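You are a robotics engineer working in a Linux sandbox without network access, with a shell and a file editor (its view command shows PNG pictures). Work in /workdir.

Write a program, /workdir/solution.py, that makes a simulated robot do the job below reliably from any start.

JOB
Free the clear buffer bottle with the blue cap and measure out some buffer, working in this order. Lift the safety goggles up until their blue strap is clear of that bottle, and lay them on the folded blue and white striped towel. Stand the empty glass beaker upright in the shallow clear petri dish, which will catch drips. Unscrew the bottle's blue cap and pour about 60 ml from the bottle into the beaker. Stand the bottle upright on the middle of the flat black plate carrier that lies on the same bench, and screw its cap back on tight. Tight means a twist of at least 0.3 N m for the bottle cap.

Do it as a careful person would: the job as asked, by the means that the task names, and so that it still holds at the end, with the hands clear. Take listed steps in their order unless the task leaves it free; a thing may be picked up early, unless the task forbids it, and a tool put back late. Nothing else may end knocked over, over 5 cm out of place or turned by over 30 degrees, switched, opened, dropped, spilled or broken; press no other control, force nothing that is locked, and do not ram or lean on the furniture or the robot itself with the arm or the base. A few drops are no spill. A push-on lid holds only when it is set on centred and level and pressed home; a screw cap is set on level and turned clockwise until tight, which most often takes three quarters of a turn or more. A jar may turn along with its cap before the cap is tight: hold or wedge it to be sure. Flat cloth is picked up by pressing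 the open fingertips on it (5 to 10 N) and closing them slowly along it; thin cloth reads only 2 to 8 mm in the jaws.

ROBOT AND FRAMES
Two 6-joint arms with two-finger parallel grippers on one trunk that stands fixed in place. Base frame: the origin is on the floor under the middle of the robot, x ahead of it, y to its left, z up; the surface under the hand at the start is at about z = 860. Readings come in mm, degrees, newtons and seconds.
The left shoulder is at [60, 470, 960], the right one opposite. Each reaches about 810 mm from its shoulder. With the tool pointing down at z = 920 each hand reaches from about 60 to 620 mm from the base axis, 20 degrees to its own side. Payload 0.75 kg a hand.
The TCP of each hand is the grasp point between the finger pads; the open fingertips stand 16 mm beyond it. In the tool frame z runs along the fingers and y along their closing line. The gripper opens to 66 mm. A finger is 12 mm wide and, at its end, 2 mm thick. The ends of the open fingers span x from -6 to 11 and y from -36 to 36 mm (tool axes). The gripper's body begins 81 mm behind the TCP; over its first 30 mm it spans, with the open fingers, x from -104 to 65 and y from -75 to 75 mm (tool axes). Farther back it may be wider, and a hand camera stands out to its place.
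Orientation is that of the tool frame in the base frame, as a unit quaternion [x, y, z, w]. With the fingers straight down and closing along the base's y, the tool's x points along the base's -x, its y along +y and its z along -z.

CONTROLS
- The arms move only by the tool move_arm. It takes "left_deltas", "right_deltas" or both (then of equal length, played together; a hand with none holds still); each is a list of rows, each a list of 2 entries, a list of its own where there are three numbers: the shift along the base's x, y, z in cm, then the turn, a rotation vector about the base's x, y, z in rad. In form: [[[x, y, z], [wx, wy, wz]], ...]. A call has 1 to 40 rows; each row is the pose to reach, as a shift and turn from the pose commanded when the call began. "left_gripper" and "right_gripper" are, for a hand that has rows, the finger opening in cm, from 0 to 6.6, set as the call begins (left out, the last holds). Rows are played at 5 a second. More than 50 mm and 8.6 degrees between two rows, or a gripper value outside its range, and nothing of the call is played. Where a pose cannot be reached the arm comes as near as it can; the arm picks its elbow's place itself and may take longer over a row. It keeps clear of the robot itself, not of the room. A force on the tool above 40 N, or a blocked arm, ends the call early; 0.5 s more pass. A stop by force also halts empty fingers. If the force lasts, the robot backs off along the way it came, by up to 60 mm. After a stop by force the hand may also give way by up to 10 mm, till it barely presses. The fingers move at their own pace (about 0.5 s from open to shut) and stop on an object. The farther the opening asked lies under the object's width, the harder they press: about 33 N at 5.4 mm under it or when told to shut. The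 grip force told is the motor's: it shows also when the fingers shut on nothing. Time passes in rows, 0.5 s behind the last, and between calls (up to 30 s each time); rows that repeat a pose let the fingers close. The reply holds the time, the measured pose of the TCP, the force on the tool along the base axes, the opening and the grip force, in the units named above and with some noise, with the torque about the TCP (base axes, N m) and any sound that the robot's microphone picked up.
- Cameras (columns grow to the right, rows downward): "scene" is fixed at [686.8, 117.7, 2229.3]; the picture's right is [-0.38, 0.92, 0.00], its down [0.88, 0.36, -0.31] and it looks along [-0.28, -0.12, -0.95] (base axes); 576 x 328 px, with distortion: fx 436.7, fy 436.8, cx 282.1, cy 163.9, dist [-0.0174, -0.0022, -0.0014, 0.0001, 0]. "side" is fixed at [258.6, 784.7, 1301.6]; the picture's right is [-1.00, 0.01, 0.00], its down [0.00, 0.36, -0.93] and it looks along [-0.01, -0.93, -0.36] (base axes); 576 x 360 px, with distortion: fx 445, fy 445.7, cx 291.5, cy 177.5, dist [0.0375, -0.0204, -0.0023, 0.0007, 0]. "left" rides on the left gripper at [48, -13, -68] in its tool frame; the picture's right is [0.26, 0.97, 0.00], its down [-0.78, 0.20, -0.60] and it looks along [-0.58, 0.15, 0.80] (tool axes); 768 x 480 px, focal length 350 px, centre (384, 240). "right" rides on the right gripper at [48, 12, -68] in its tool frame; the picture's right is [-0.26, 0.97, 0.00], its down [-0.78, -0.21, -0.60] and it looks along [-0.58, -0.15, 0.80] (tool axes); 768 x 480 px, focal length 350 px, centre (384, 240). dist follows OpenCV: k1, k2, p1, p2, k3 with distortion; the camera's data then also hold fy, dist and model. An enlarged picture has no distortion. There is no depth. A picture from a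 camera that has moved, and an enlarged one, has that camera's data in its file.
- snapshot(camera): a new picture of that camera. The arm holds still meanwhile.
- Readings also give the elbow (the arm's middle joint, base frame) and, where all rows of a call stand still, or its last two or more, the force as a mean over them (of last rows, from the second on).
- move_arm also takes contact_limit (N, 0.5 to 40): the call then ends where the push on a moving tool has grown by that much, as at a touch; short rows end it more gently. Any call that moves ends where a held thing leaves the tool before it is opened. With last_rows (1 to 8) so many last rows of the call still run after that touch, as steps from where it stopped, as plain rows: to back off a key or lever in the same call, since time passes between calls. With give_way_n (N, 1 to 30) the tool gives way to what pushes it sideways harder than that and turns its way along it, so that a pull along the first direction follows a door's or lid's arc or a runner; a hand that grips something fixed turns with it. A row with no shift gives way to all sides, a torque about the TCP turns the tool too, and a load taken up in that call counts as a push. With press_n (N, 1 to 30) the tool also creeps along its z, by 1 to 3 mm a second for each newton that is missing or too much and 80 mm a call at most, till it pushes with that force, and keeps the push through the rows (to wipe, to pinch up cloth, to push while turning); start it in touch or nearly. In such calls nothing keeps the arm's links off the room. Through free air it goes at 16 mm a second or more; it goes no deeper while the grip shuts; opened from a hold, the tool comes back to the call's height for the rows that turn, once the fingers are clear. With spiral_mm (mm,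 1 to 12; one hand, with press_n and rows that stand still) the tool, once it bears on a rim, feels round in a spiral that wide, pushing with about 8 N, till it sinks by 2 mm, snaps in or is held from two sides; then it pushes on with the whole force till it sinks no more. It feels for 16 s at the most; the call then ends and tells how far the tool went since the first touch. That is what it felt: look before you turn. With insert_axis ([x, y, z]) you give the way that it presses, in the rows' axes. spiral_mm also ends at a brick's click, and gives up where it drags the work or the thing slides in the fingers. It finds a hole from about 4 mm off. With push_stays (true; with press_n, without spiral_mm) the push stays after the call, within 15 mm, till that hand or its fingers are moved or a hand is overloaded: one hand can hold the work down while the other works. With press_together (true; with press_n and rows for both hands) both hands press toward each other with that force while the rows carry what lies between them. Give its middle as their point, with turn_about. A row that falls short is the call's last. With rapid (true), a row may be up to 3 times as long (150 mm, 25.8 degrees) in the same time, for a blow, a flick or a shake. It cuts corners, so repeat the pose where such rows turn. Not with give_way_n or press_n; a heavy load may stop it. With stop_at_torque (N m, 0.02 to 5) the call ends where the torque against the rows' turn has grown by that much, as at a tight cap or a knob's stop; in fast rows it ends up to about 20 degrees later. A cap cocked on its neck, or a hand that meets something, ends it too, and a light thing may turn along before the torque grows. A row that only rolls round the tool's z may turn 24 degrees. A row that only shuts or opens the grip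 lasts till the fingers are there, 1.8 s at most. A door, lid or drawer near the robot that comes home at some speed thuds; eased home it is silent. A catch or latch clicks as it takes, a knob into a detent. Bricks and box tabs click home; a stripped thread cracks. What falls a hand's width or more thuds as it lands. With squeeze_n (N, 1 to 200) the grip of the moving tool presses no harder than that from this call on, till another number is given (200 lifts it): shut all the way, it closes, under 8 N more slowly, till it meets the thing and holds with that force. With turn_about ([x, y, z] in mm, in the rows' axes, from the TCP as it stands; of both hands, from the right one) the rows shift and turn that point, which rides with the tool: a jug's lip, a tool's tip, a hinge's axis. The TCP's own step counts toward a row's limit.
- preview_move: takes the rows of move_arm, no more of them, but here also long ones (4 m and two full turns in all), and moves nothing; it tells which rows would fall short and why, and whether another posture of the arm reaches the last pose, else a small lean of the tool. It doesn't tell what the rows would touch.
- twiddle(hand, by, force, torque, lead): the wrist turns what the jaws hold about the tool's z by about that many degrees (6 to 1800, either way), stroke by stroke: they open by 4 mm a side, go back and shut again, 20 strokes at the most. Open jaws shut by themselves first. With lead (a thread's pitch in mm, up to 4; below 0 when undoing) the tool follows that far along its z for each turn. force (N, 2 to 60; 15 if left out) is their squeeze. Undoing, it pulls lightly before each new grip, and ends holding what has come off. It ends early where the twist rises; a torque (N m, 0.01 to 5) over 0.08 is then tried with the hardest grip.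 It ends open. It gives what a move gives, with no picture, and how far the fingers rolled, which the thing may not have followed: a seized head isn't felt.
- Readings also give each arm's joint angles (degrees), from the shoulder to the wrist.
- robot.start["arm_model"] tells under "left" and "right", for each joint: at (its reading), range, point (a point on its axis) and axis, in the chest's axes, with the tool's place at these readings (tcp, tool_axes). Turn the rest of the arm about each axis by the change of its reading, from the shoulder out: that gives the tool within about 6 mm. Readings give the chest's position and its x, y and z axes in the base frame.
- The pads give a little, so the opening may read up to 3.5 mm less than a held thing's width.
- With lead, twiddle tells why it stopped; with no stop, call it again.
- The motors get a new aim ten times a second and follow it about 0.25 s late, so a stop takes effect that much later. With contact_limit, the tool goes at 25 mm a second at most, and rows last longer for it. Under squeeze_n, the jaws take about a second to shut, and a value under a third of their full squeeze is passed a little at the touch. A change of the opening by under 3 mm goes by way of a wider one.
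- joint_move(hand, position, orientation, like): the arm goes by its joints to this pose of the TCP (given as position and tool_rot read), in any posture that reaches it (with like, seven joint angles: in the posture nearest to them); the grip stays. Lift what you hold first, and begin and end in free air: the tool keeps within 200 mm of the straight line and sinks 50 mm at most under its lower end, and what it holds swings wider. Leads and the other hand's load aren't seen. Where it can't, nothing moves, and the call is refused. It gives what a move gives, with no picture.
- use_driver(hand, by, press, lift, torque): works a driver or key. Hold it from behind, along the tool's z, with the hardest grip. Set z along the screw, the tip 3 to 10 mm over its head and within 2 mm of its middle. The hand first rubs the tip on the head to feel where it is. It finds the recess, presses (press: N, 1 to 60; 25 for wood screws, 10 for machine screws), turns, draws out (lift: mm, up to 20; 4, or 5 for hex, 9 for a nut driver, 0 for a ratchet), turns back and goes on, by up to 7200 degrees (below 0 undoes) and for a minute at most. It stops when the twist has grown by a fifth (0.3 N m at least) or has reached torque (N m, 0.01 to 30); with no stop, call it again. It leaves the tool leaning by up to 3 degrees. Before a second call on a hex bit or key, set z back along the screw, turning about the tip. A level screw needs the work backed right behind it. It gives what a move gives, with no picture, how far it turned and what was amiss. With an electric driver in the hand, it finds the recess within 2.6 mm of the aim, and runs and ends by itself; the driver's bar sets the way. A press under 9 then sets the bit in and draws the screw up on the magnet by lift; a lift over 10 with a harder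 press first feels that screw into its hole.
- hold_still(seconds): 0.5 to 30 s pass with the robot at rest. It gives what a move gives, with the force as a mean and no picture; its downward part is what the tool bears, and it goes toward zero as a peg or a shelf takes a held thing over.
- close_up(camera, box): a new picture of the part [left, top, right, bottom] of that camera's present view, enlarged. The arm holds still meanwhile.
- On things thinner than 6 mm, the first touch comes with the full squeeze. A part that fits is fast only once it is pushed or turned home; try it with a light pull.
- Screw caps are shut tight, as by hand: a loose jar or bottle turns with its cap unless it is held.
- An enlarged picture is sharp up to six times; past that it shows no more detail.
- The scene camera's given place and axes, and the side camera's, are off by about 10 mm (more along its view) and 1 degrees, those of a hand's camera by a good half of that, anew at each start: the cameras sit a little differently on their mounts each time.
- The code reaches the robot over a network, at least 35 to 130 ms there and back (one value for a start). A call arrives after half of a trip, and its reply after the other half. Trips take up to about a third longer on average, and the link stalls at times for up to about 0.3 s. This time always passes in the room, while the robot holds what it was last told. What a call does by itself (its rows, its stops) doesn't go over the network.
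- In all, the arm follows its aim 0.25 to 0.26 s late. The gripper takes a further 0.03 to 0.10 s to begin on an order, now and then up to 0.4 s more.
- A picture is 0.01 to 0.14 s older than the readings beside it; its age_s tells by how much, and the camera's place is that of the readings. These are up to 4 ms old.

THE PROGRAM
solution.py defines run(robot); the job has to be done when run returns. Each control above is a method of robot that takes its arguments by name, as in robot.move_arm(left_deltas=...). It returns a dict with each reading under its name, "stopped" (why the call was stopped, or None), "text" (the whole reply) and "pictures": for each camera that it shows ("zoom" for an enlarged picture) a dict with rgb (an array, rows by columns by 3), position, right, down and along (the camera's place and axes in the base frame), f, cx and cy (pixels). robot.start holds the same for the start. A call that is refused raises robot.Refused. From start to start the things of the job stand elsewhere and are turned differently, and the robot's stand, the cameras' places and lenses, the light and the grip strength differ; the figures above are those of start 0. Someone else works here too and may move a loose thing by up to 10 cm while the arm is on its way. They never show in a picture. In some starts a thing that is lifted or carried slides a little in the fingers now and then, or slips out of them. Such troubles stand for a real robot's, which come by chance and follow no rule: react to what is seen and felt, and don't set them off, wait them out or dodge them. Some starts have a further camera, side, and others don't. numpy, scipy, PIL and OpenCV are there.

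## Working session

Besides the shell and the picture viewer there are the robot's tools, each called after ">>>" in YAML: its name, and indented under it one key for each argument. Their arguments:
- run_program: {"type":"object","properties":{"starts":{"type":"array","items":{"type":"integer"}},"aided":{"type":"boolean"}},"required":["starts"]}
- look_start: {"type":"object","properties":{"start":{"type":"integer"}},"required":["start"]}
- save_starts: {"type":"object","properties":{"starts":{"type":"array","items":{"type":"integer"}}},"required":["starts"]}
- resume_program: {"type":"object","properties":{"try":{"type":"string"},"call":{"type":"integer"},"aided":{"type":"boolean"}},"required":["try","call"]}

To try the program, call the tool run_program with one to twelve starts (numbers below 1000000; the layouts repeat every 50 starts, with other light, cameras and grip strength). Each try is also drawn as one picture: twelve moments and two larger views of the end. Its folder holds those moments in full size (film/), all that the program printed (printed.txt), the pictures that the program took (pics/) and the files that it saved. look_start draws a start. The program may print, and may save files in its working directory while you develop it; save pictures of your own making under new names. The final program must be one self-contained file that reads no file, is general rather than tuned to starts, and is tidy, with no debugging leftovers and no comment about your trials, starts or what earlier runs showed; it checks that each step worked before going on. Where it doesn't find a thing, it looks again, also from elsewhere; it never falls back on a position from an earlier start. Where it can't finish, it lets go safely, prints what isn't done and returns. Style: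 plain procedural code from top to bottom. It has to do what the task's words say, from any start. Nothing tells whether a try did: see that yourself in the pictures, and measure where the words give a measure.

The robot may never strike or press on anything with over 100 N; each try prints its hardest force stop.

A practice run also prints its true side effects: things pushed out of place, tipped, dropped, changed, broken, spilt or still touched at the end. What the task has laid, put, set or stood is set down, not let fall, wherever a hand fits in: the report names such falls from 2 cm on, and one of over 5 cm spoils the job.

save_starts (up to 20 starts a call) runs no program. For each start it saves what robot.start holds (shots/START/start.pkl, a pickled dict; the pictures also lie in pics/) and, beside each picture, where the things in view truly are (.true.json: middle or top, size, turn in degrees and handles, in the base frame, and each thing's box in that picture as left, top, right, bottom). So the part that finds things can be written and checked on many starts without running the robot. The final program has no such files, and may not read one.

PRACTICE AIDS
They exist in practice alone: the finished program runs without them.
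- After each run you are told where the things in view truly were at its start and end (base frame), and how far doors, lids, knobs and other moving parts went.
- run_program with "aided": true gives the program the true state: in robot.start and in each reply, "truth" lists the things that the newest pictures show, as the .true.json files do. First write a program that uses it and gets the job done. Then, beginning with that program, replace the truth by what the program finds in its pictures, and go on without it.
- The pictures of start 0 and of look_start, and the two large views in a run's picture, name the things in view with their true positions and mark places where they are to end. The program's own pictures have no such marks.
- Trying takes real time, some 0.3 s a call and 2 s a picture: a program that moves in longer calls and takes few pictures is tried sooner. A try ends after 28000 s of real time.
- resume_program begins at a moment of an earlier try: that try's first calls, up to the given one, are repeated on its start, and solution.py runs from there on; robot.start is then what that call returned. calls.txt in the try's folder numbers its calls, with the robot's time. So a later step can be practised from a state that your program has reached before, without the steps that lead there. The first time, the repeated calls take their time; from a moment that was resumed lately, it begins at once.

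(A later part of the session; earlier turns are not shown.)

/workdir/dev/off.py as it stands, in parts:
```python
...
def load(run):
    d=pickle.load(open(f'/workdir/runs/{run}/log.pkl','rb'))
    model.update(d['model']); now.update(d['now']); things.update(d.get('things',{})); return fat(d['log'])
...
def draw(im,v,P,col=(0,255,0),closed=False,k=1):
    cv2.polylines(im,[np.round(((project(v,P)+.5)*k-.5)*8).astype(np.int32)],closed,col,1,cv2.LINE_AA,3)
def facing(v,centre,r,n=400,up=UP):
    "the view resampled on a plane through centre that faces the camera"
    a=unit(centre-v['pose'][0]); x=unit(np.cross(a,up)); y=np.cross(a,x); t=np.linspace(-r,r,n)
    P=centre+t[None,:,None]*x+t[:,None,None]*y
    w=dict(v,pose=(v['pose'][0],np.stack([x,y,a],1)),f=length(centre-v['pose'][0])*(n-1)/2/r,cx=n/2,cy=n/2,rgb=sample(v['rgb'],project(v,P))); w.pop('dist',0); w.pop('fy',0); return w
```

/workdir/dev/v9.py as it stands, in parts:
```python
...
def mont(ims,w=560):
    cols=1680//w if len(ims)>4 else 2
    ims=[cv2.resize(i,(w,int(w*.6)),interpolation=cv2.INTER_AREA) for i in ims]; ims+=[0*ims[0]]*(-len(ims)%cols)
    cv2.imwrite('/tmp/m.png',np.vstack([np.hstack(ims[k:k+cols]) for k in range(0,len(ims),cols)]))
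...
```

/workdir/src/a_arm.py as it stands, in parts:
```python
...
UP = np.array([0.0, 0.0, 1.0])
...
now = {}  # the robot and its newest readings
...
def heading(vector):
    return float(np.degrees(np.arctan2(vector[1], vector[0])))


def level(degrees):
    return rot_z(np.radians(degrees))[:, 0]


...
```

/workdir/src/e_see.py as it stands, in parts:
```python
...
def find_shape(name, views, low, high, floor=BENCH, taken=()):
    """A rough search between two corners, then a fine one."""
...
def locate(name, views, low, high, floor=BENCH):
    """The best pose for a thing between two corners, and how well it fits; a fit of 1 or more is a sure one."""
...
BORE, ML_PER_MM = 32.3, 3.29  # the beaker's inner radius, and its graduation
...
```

```bash
cd /workdir; grep -a -v -E "cpu|stroke|leg|locate (goggles|towel|carrier|bottle)" runs/042_start109/debug.txt | sed -n '/MARK move_goggles/,$p' | cut -c1-200 | head -60; grep -a -h "^\[[0-9]*\] base" runs/042*/debug.txt | tr '\n' ' '
```

```text
[130] MARK move_goggles call 79
[136] locate beaker 0.79 [320.19 282.86 860.  ] 0.0 ['left', 'scene'] true ([324.0, 280.0, 907.0], -136.0, 0)
[143] take beaker 6.6 [ 1.5  0.1  0.1  0.1 -0.4  0.6] true-model [ 5.3 -4.7 -0.5] tilt true 0 model 0.0
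[147] locate dish 0.73 [476.63 163.77 860.  ] 0.0 ['left', 'scene'] true ([477.0, 162.0, 867.0], 45.0, 0)
[153] over [ 0.7 -0.5  9.3 -0.9 -0.5  0.2] true-model [ 8.2 -6.6 -2. ] tilt true 7 model 1.0
[155] down [ 1.3 -0.   7.7 -0.3 -0.9  0.3] true-model [ 8.3 -7.4  0.1] tilt true 7 model 1.0
[163] over [ 1.5 -0.8  5.1 -0.4 -0.6 -0.1] true-model [ 8.1 -8.  -1.5] tilt true 7 model 0.7
[165] down [ 2.  -0.2  4.1 -0.4 -0.6  0.5] true-model [ 7.4 -7.3 -0.5] tilt true 6 model 0.7
[177] retry move_beaker the beaker does not sink into the dish 
[184] locate dish 0.93 [478.19 160.6  860.  ] 0.0 ['scene'] true None
[184] locate beaker 0.87 [423.34 239.92 860.  ] 0.0 ['scene'] true ([427.0, 237.0, 907.0], -157.0, 0)
[191] locate beaker 0.72 [422.79 240.49 860.  ] 0.0 ['left', 'scene'] true ([427.0, 237.0, 907.0], -157.0, 0)
[199] take beaker 3.8 [-1.4 -1.9 -0.7  0.2  0.  -0.2] true-model [ 5.5 -4.5  0.5] tilt true 1 model 0.0
[202] locate dish 0.69 [478.49 161.85 860.  ] 0.0 ['left', 'scene'] true ([479.0, 158.0, 867.0], 47.0, 0)
[209] over [ 1.6 -0.3  6.5 -0.1 -0.2  0.4] true-model [ 5.6 -4.4 -6.9] tilt true 0 model 0.2
[211] down [ 2.5  0.   5.7 -0.5 -0.9 -0.2] true-model [ 5.5 -4.6 -6. ] tilt true 1 model 1.1
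[218] over [ 0.4 -1.3  7.1 -0.  -0.3  0.1] true-model [ 5.4 -4.6 -6.5] tilt true 1 model 0.3
[220] down [ 2.4 -0.6  6.4 -1.1 -0.8 -0.1] true-model [ 5.1 -4.8 -5.9] tilt true 1 model 1.4
[231] retry move_beaker the beaker does not sink into the dish 
[238] locate dish 0.93 [478.43 162.1  860.  ] 0.0 ['scene'] true None
[238] locate beaker 0.87 [425.54 236.38 860.  ] 0.0 ['scene'] true ([429.0, 234.0, 907.0], -165.0, 0)
[246] locate beaker 0.71 [425.08 237.38 860.  ] 0.0 ['left', 'scene'] true ([429.0, 234.0, 907.0], -165.0, 0)
[254] take beaker 3.4 [-0.2 -1.5  0.8  0.3 -0.1  0.5] true-model [ 7.7 -4.2  0.5] tilt true 0 model 0.0
[257] locate dish 0.68 [478.27 162.82 860.  ] 0.0 ['left', 'scene'] true ([479.0, 158.0, 867.0], 47.0, 0)
[263] over [ 0.7  1.6  3.6 -0.3  0.1  0.7] true-model [ 6.9 -3.9 -0.3] tilt true 1 model 0.3
[265] down [ 0.4  1.6  0.6  0.3 -0.2  0. ] true-model [ 7.1 -4.7  0.1] tilt true 1 model 0.4
[275] locate beaker 0.85 [474.58 163.72 864.  ] 0.0 ['scene'] true ([486.0, 160.0, 911.0], -164.0, 0)
[275] locate dish 0.84 [481.21 160.83 860.  ] 0.0 ['scene'] true None
[275] placed 7.230035085499265 [('lab beaker', [486.0, 160.0, 911.0], -164.0, 0, [864.0, 959.0])]
[275] MARK move_beaker call 185
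[275] places [0. 0. 0.] [  0. 168.   0.] 55.90301107459065
[308] take bottle 58.4 [-1.2 -0.4  0.9 -0.1  0.   0.1] true-model [-1.1 -2.1 -0. ] tilt true 0 model 0.0
[326] pressed [-0.4 -0.5  0.7 -0.1 -0.1 -0.1] [-4.6, -4.4, 26.4] ([553.0, -239.0, 884.0], -2.0, None) 32.86698788213555 29.999999999999993 [ 23.65  24.13  92.45   7.91  34.   -14.67]
[351] MARK make_room call 226
[353] sight bottle 0.96 [-1.46 -0.55  0.  ] [425.69   1.07 860.  ] ([426.0, -1.0, 934.0], -91.0, 0)
[423] pull [ 0.48 -0.82  7.34] [-5.4, -0.4, -11.4] cap-b [ 1. -2. 80.] 285 tilt 0 2 b [424.0, -2.0, 934.0] -92
[425] pull [ 1.18 -1.83 22.27] [-6.0, -2.6, -9.3] cap-b [ 2. -2. 95.] 284 tilt 0 2 b [424.0, -2.0, 934.0] -92
[426] cap true-model [-0.3 -2.1 -0. ] tilt true 1 model 1.4
[437] MARK open_bottle call 265
[437] locate beaker 0.83 [485.87 161.82 864.  ] 0.0 ['scene'] true ([486.0, 160.0, 911.0], -164.0, 0)
[437] locate beaker 0.84 [485.67 161.6  864.  ] 0.0 ['scene'] true ([486.0, 160.0, 911.0], -164.0, 0)
[447] pour (-35.92328950416052, -1) true-model [ 1.1 -2.9  0.2] tilt true 0 model 0.2
[452] lip true-model [-1.1 -1.2  1. ] tilt true 60 model 60.0
[452] collar [-3.16  2.64 -0.19] 0.73493034
[468] watch [-101.65  -78.39   76.03] -269.0230812677588
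[471] base 1.75 0.21953323
[471] retry pour_buffer the beaker's base is not to be seen 
[493] locate dish 0.84 [481.15 160.87 860.  ] 0.0 ['scene'] true ([479.0, 158.0, 867.0], 47.0, 0)
[493] locate beaker 0.83 [485.97 162.29 864.  ] 0.0 ['scene'] true ([486.0, 160.0, 911.0], -164.0, 0)
[493] locate beaker 0.84 [486.   162.32 864.  ] 0.0 ['scene'] true ([486.0, 160.0, 911.0], -164.0, 0)
[496] pour (-35.838369103774376, -1) true-model [-0.8 -1.1 -1. ] tilt true 2 model 0.1
[501] lip true-model [-0.6 -1.3  0.8] tilt true 60 model 59.8
[501] collar [-3.19  2.61 -0.15] 0.7366243
[517] watch [-104.75  -76.26   72.45] -269.0687006360291
[520] base -0.5 0.32449704
[520] retry pour_buffer the beaker's base is not to be seen 
[542] locate dish 0.84 [481.15 160.85 860.  ] 0.0 ['scene'] true ([479.0, 158.0, 867.0], 47.0, 0)
[542] locate beaker 0.84 [486.   162.28 864.  ] 0.0 ['scene'] true ([486.0, 160.0, 911.0], -164.0, 0)
[542] locate beaker 0.84 [486.  162.3 864. ] 0.0 ['scene'] true ([486.0, 160.0, 911.0], -164.0, 0)
[545] pour (-35.84108683501723, -1) true-model [-1.2 -1.7 -0.7] tilt true 1 model 0.3
[471] base 1.75 0.21953323 [520] base -0.5 0.32449704 [570] base 1.5 0.22992966 [619] base -0.5 0.24929473 [354] base -0.5 0.69338715 [366] base -1.25 0.7540201 [371] base 1.25 0.69916016 [394] base 0.25 0.7347312 [406] base 0.0 0.7160977 [378] base -1.5 0.76062703 [368] base 0.25 0.7279653 [383] base -0.75 0.7546129 
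```

```bash
cd /workdir; cat > /tmp/q.py <<'EOF'
from dev.v9 import *
ims=[]
for s in (109,110):
    L=load('042_start%d'%s); P=[v for t,v in L if t=='pour']
    for v in (P[0],P[-1]):
        im=bgr(v); foot=now['beaker at pour']
        draw(im,v,[foot+BORE*level(a) for a in range(0,361,5)])
        ims.append(im)
mont(ims,760)
EOF
timeout 300 python3 /tmp/q.py
```

```text
(no output)
```

View /tmp/m.png

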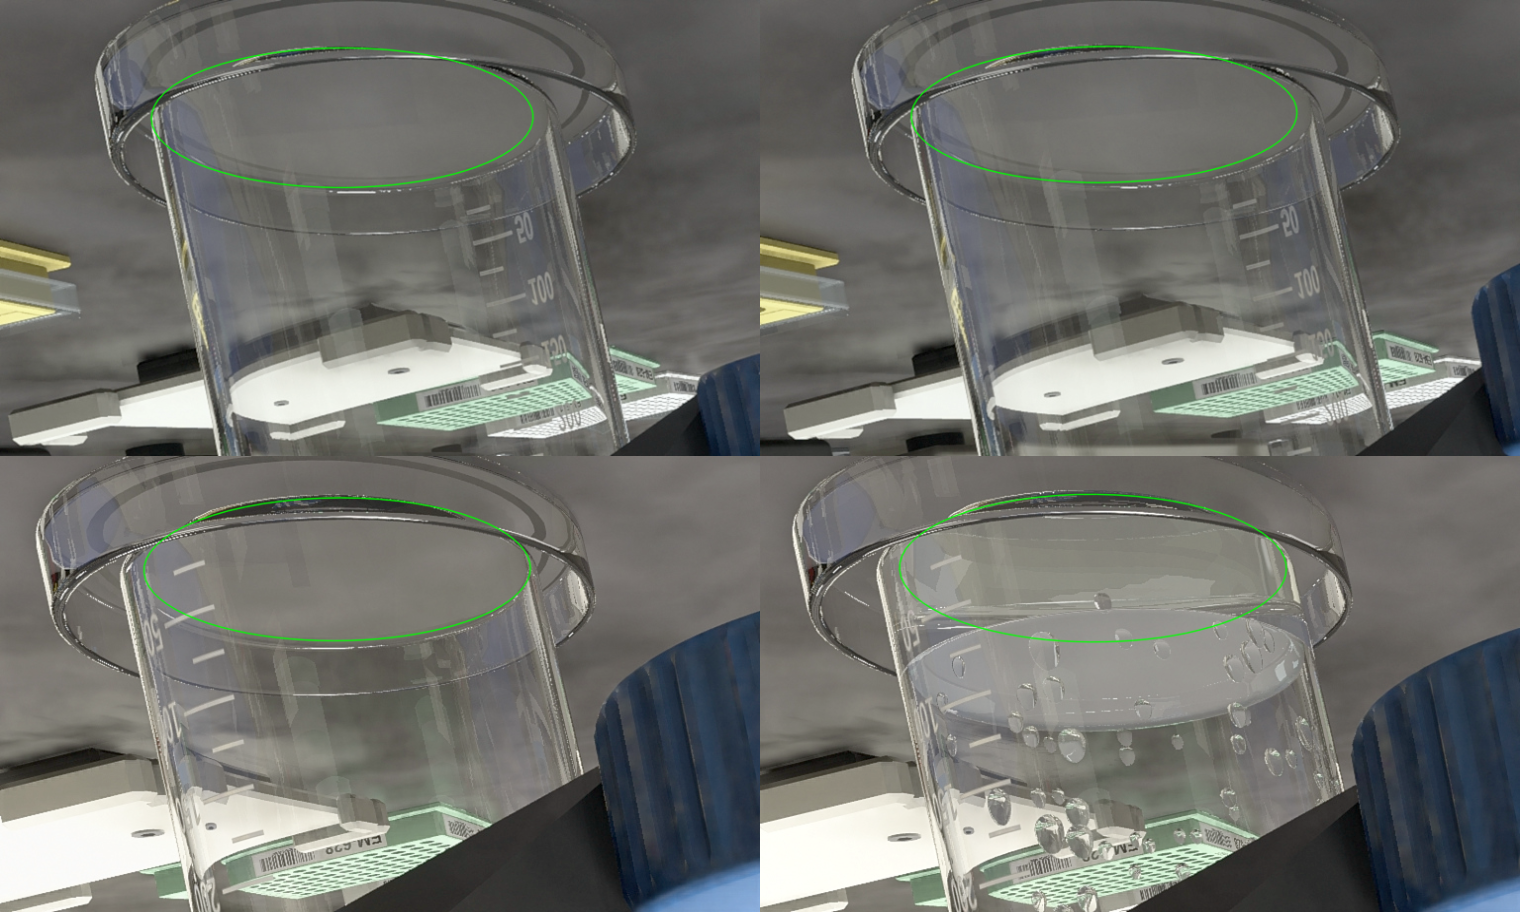

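```bash
cd /workdir; cat > /tmp/q.py <<'EOF'
from dev.v9 import *
O=sys.modules['dev.off']; O.true_place=lambda n:0; O.DEBUG=lambda *a:None
L=load('042_start109'); ims=[]
for t,x in L:
    if t=='look' and x[0]=='beaker':
        name,vs,foot,fl=x
        (p,_),fit=locate(name,vs,foot[:2]-12,foot[:2]+12,fl); print(foot,p,fit,[find_shape(s,[v],foot[:2]-12,foot[:2]+12,fl)[:2] for s in('rim',) for v in vs])
        v=facing(vs[-1],p+60*UP,62,500,np.array([1.,0,0])); im=bgr(v)
        for h,r in((93.5,34.3),(0,27.2)): draw(im,v,[p+h*UP+r*level(a) for a in range(0,361,5)])
        ims.append(im)
cv2.imwrite('/tmp/m.png',np.hstack([ims[i] for i in (2,5,6)]))
EOF
timeout 300 python3 /tmp/q.py
```

```text
[319.58 282.12 860.  ] [320.2  282.86 860.  ] 1.4255758849057283 [(0.7902526259422302, array([321.21, 284.07, 860.  ])), (0.8476273417472839, array([319.48, 282.17, 860.  ]))]
[423.05 239.02 860.  ] [423.35 239.92 860.  ] 1.5772699226032603 [(0.8988763093948364, array([421.25, 238.92, 860.  ]))]
[423.34 239.92 860.  ] [422.79 240.48 860.  ] 1.3010152903470125 [(0.4959592819213867, array([422.2 , 242.14, 860.  ])), (0.9027413129806519, array([421.47, 239.28, 860.  ]))]
[423.56 237.87 860.  ] [425.55 236.4  860.  ] 1.5743965452367608 [(0.9017136693000793, array([423.55, 235.99, 860.  ]))]
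[425.54 236.38 860.  ] [425.09 237.38 860.  ] 1.2876094471324573 [(0.5750865340232849, array([424.53, 238.59, 860.  ])), (0.9036890864372253, array([423.87, 235.5 , 860.  ]))]
[479.05 164.95 864.  ] [474.58 163.71 864.  ] 1.5496216037056663 [(0.8522918820381165, array([474.58, 163.71, 864.  ]))]
[474.58 163.72 864.  ] [485.87 161.86 864.  ] 1.5140043605457651 [(0.8327023983001709, array([485.87, 161.86, 864.  ]))]
[474.58 163.72 864.  ] [485.67 161.6  864.  ] 1.516257957978682 [(0.8339418768882751, array([485.67, 161.6 , 864.  ]))]
[485.67 161.6  864.  ] [485.97 162.29 864.  ] 1.5151470357721502 [(0.8333308696746826, array([485.97, 162.29, 864.  ]))]
[485.97 162.29 864.  ] [486.01 162.34 864.  ] 1.5175193006342107 [(0.8346356153488159, array([486.01, 162.34, 864.  ]))]
[486.   162.32 864.  ] [486.   162.28 864.  ] 1.5199966864152388 [(0.8359981775283813, array([486.  , 162.28, 864.  ]))]
[486.   162.28 864.  ] [486.  162.3 864. ] 1.5167795528065073 [(0.8342287540435791, array([486. , 162.3, 864. ]))]
[486.  162.3 864. ] [486.   162.31 864.  ] 1.5188935669985684 [(0.8353914618492126, array([486.  , 162.31, 864.  ]))]
[486.   162.31 864.  ] [486.  162.3 864. ] 1.5176556327126243 [(0.8347105979919434, array([486. , 162.3, 864. ]))]
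```

View /tmp/m.png

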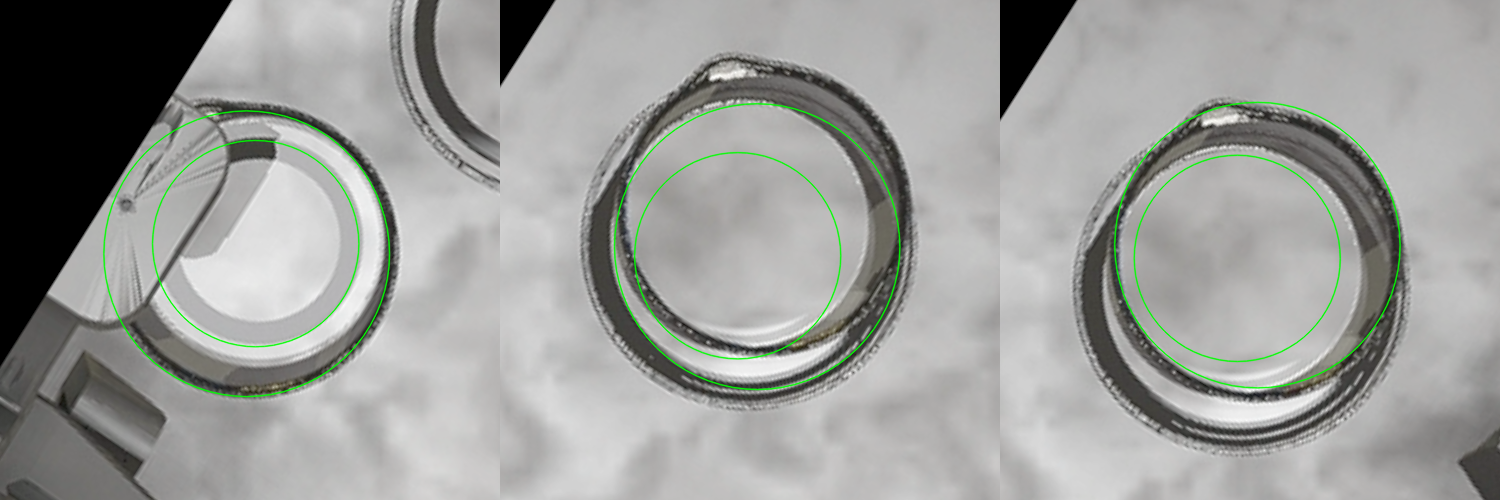

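```bash
cd /workdir; cat > dev/t2.py <<'EOF'
from dev.off import *
import re,dev.off as O
O.true_place=lambda n:0; O.DEBUG=lambda *a:None
num=lambda s:np.array([float(x) for x in re.findall(r'-?\d+\.?\d*(?:e-?\d+)?',s)])
R=[]
for d in sorted(glob.glob('runs/04[0-9]*')+glob.glob('runs/03[6-9]*')):
    try: T=open(d+'/debug.txt',errors='ignore').read().split('\n'); L=load(d[5:])
    except Exception: continue
    looks=[x for t,x in L if t=='look' and x[0]=='dish' and len(x[1])==2]
    bl=[x for t,x in L if t=='look' and x[0]=='beaker' and len(x[1])==2]
    idx=[i for i,l in enumerate(T) if 'locate dish' in l and "'left', 'scene'" in l]
    if len(idx)!=len(looks): continue
    for k,(i,x) in enumerate(zip(idx,looks)):
        if 'true None' in T[i]: continue
        true=num(T[i].split('true')[1])[:2]
        ov=[l for l in T[i:i+4] if '] over' in l]
        if not ov: continue
        he=num(ov[0].split('true-model')[1])
        tk=[l for l in T[:i] if 'take beaker' in l][-1]
        name,vs,foot,fl=x; E=[find_shape('dish',v,foot[:2]-12,foot[:2]+12,fl) for v in (vs,vs[:1],vs[1:])]
        e=[f[1][:2]+he[:2]-true for f in E]; R.append(e)
        B=[find_shape('beaker',v,bl[k][2][:2]-12,bl[k][2][:2]+12,860) for v in (bl[k][1],bl[k][1][:1],bl[k][1][1:])] if len(bl)==len(looks) else None
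        cl=vs[0]['pose'][1][:,0]
        print(d[5:],'gap',tk.split()[3],'tilt',he[3],'both',e[0].round(1),'left',e[1].round(1),round(E[1][0],2),'scene',e[2].round(1),'| beaker left-both',B and (B[1][1]-B[0][1])[:2].round(1),B and round(B[1][0],2),'hd',round(heading(cl)))
print(np.sqrt((np.array(R)**2).sum(2).mean(0)))
EOF
timeout 560 python3 -m dev.t2
```

```text
039_start38 gap 2.2 tilt 1.0 both [ 2.8 -1.5] left [-1.6  0.9] 0.16 scene [ 2.8 -1.5] | beaker left-both [0.1 1. ] 0.61 hd 65
040_start101 gap 3.4 tilt 0.0 both [ 0.7 -0.5] left [-3.2 -5.9] 0.31 scene [ 1.  -0.5] | beaker left-both [-0.4  2.2] 0.55 hd 81
040_start53 gap 2.3 tilt 1.0 both [ 1.6 -2.7] left [-4.2 -9.3] 0.05 scene [ 1.6 -2.7] | beaker left-both [-0.4  0.9] 0.65 hd 96
040_start54 gap 3.3 tilt 1.0 both [2.2 1.8] left [13.6 -3.8] 0.39 scene [2.5 1.4] | beaker left-both [-0.3  1.1] 0.75 hd 81
040_start54 gap 4.7 tilt 8.0 both [-1.8  2.4] left [-4.5 -1. ] 0.41 scene [-1.5  2.5] | beaker left-both [-12.3   8.8] 0.29 hd 80
040_start59 gap 5.8 tilt 6.0 both [ 3.2 -1.3] left [  4.9 -14.4] 0.51 scene [ 3.1 -1.4] | beaker left-both [ 0.2 -0.1] 0.69 hd 67
040_start72 gap 3.4 tilt 1.0 both [ 0.8 -4.8] left [-5.5 -0.9] 0.44 scene [ 1.  -4.9] | beaker left-both [-0.7  0.7] 0.8 hd 54
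040_start85 gap 3.6 tilt 2.0 both [-1.  -4.3] left [-7.  -0.5] 0.45 scene [-0.9 -4.4] | beaker left-both [-0.7  0.7] 0.73 hd 55
042_start101 gap 3.3 tilt 1.0 both [-0.  -0.4] left [-4.4 -6. ] 0.29 scene [ 0.1 -0.4] | beaker left-both [-0.2  1.6] 0.56 hd 81
042_start109 gap 6.6 tilt 7.0 both [ 7.8 -4.8] left [ 7.5 -9.3] 0.55 scene [ 7.6 -3.3] | beaker left-both [0.3 0.5] 0.71 hd 68
042_start109 gap 3.8 tilt 0.0 both [ 5.1 -0.6] left [ 5.3 -7.7] 0.56 scene [ 5.  -1.1] | beaker left-both [-0.4  0.5] 0.6 hd 68
042_start109 gap 3.4 tilt 1.0 both [6.2 0.9] left [6.2 1.2] 0.47 scene [ 6.1 -0.1] | beaker left-both [-0.3  0.4] 0.6 hd 68
042_start110 gap 3.8 tilt 0.0 both [-1.  -1.3] left [-4.5  4. ] 0.29 scene [-0.9 -1.3] | beaker left-both [-0.4  0.5] 0.7 hd 65
042_start126 gap 3.6 tilt 0.0 both [-0.4 -0.2] left [-4.4  5.4] 0.1 scene [-0.4 -0.2] | beaker left-both None None hd 69
042_start135 gap 3.7 tilt 1.0 both [-2.1 -3. ] left [-7.8 -0.3] 0.44 scene [-1.8 -3.1] | beaker left-both [-0.2  1.2] 0.75 hd 55
042_start54 gap 3.3 tilt 1.0 both [2.9 1.6] left [ 17.3 -13.3] 0.36 scene [3.6 1.7] | beaker left-both [-0.5  1. ] 0.75 hd 80
042_start62 gap 3.9 tilt 6.0 both [ 3.  -3.5] left [ 2.3 -3.1] 0.48 scene [ 3.6 -4.3] | beaker left-both [-0.3  0.5] 0.77 hd 61
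042_start62 gap 3.1 tilt 1.0 both [ 1.6 -1.5] left [-11.6  11.3] 0.39 scene [ 1.8 -2. ] | beaker left-both [-0.3  2.4] 0.73 hd 61
042_start72 gap 3.2 tilt 0.0 both [ 0.9 -4.4] left [ 0.7 -4. ] 0.45 scene [ 0.9 -4.5] | beaker left-both [-0.5  0.7] 0.8 hd 54
042_start78 gap 3.6 tilt 0.0 both [-2.8 -2.4] left [-3.3 -2.3] 0.58 scene [-0.6 -6.5] | beaker left-both [-0.8 -0.3] 0.83 hd 69
042_start86 gap 3.6 tilt 0.0 both [-1.6 -1.3] left [-3.3 -1.1] 0.37 scene [-1.6 -1.3] | beaker left-both [-1.5  0.5] 0.65 hd 89
[4.   9.64 4.17]
```

```bash
cd /workdir; for s in 54 62 72 78 86 110 126 135; do echo "$s: $(grep -a "\] dip" runs/042_start$s/debug.txt | awk '{printf "%s:%.0f ", $3, $5}')  $(grep -a "\] level" runs/042_start$s/debug.txt | awk '{printf "%s/%s ", $4,$5}' | sed 's/\(\.[0-9][0-9]\)[0-9]*/\1/g; s/0\././g' | rev | cut -c1-60 | rev)"; done; grep -a -h "\] pull" runs/042*/debug.txt | cut -c1-90; grep -a -h "\] collar" runs/042*/debug.txt | sort -u | head -20
```

```text
54: 71.5:0 74.0:0 76.5:0 79.0:0 81.5:30 83.27:52 83.75:56 84.0:61   
62: 71.5:0 74.0:0 76.5:0 79.0:0 81.5:28 83.37:49 83.99:58   
72: 71.5:0 74.0:0 76.5:0 79.0:0 81.5:17 83.99:41 85.09:49 85.71:58   
78: 71.5:0 74.0:0 76.5:0 79.0:0 81.5:25 83.51:49 84.18:58   
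86: 71.5:0 74.0:0 76.5:0 79.0:0 81.5:22 83.7:51 84.23:52 84.71:62   
110: 71.5:0 74.0:0 76.5:0 79.0:0 81.5:25 83.51:49 84.18:52 84.66:65   
126: 71.5:0 74.0:0 76.5:13 79.0:16 81.5:46 82.29:56 82.54:59   
135: 71.5:0 74.0:0 76.5:0 79.0:0 81.5:26 83.46:50 84.05:58   
[423] pull [ 0.48 -0.82  7.34] [-5.4, -0.4, -11.4] cap-b [ 1. -2. 80.] 285 tilt 0 2 b [424
[425] pull [ 1.18 -1.83 22.27] [-6.0, -2.6, -9.3] cap-b [ 2. -2. 95.] 284 tilt 0 2 b [424.
[306] pull [ 0.53 -1.1   7.65] [-1.7, 0.7, -8.4] cap-b [ 1. -2. 81.] 287 tilt 0 0 b [374.0
[309] pull [-0.01  0.98 23.29] [-2.4, -1.6, -9.1] cap-b [ 0.  1. 96.] 287 tilt 0 1 b [374.
[314] pull [ 0.87 -1.03 15.92] [4.2, 3.6, -4.8] cap-b [ 1. -1. 95.] 299 tilt 0 1 b [381.0,
[316] pull [ 0.66 -0.4  27.4 ] [-0.1, 0.1, -8.0] cap-b [  0.   0. 106.] 300 tilt 0 1 b [38
[326] pull [ 0.65 -0.41 13.24] [10.1, 7.4, -2.2] cap-b [-1.  0. 90.] 288 tilt 1 2 b [418.0
[327] pull [-0.    0.95 24.29] [1.0, -0.1, -7.8] cap-b [ -2.   2. 101.] 288 tilt 1 2 b [41
[344] pull [-0.26 -0.87 11.45] [-1.8, -1.1, -8.3] cap-b [ 1. -2. 86.] 291 tilt 1 1 b [400.
[346] pull [-1.72  0.53 23.88] [-1.8, -0.4, -8.7] cap-b [ 0. -1. 99.] 291 tilt 1 1 b [400.
[359] pull [ 1.66 -0.82 13.99] [-5.1, -2.1, -7.5] cap-b [ 2.  0. 87.] 286 tilt 0 1 b [376.
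[361] pull [ 0.52  0.7  24.51] [-2.5, -0.8, -8.0] cap-b [ 0.  1. 97.] 285 tilt 0 1 b [376.
[329] pull [ 2.75  0.15 13.93] [-4.9, -2.1, -8.2] cap-b [ 4.  0. 87.] 299 tilt 1 0 b [382.
[331] pull [ 1.45 -0.04 20.96] [-0.7, -0.6, -9.1] cap-b [ 3.  0. 94.] 300 tilt 1 1 b [382.
[321] pull [ 0.85 -1.13 12.28] [3.3, 3.7, -7.5] cap-b [ 1. -1. 89.] 286 tilt 0 1 b [445.0,
[323] pull [ 0.84 -1.3  24.19] [-3.3, -0.5, -10.5] cap-b [  1.  -1. 100.] 285 tilt 0 1 b [
[332] pull [-0.94  0.87 10.61] [-1.0, -1.4, -8.3] cap-b [-1.  2. 85.] 284 tilt 1 1 b [409.
[334] pull [ 0.7  -0.58 22.86] [-1.4, 0.1, -8.5] cap-b [ 0.  0. 97.] 284 tilt 1 1 b [409.0
[337] collar [-0.43  1.28 -0.41] 0.71606326
[346] collar [  6.8   24.8  -13.99] 0.6242304
[350] collar [-1.43  1.69 -0.33] 0.7306884
[354] collar [ 0.85 -0.53 -0.08] 0.7397937
[359] collar [-7.    7.69 -0.89] 0.7358775
[364] collar [-0.82  1.87 -0.92] 0.78209716
[374] collar [ 1.36  1.42 -1.06] 0.7892101
[388] collar [-0.47 -0.74  0.48] 0.7609506
[452] collar [-3.16  2.64 -0.19] 0.73493034
[501] collar [-3.19  2.61 -0.15] 0.7366243
[551] collar [-3.18  2.62 -0.18] 0.7334514
[600] collar [-3.17  2.63 -0.18] 0.73057bash: rev: command not found
bash: rev: command not found
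bash: rev: command not found
bash: rev: command not found
bash: rev: command not found
bash: rev: command not found
bash: rev: command not found
bash: rev: command not found
bash: rev: command not found
bash: rev: command not found
bash: rev: command not found
bash: rev: command not found
bash: rev: command not found
bash: rev: command not found
bash: rev: command not found
bash: rev: command not found
```

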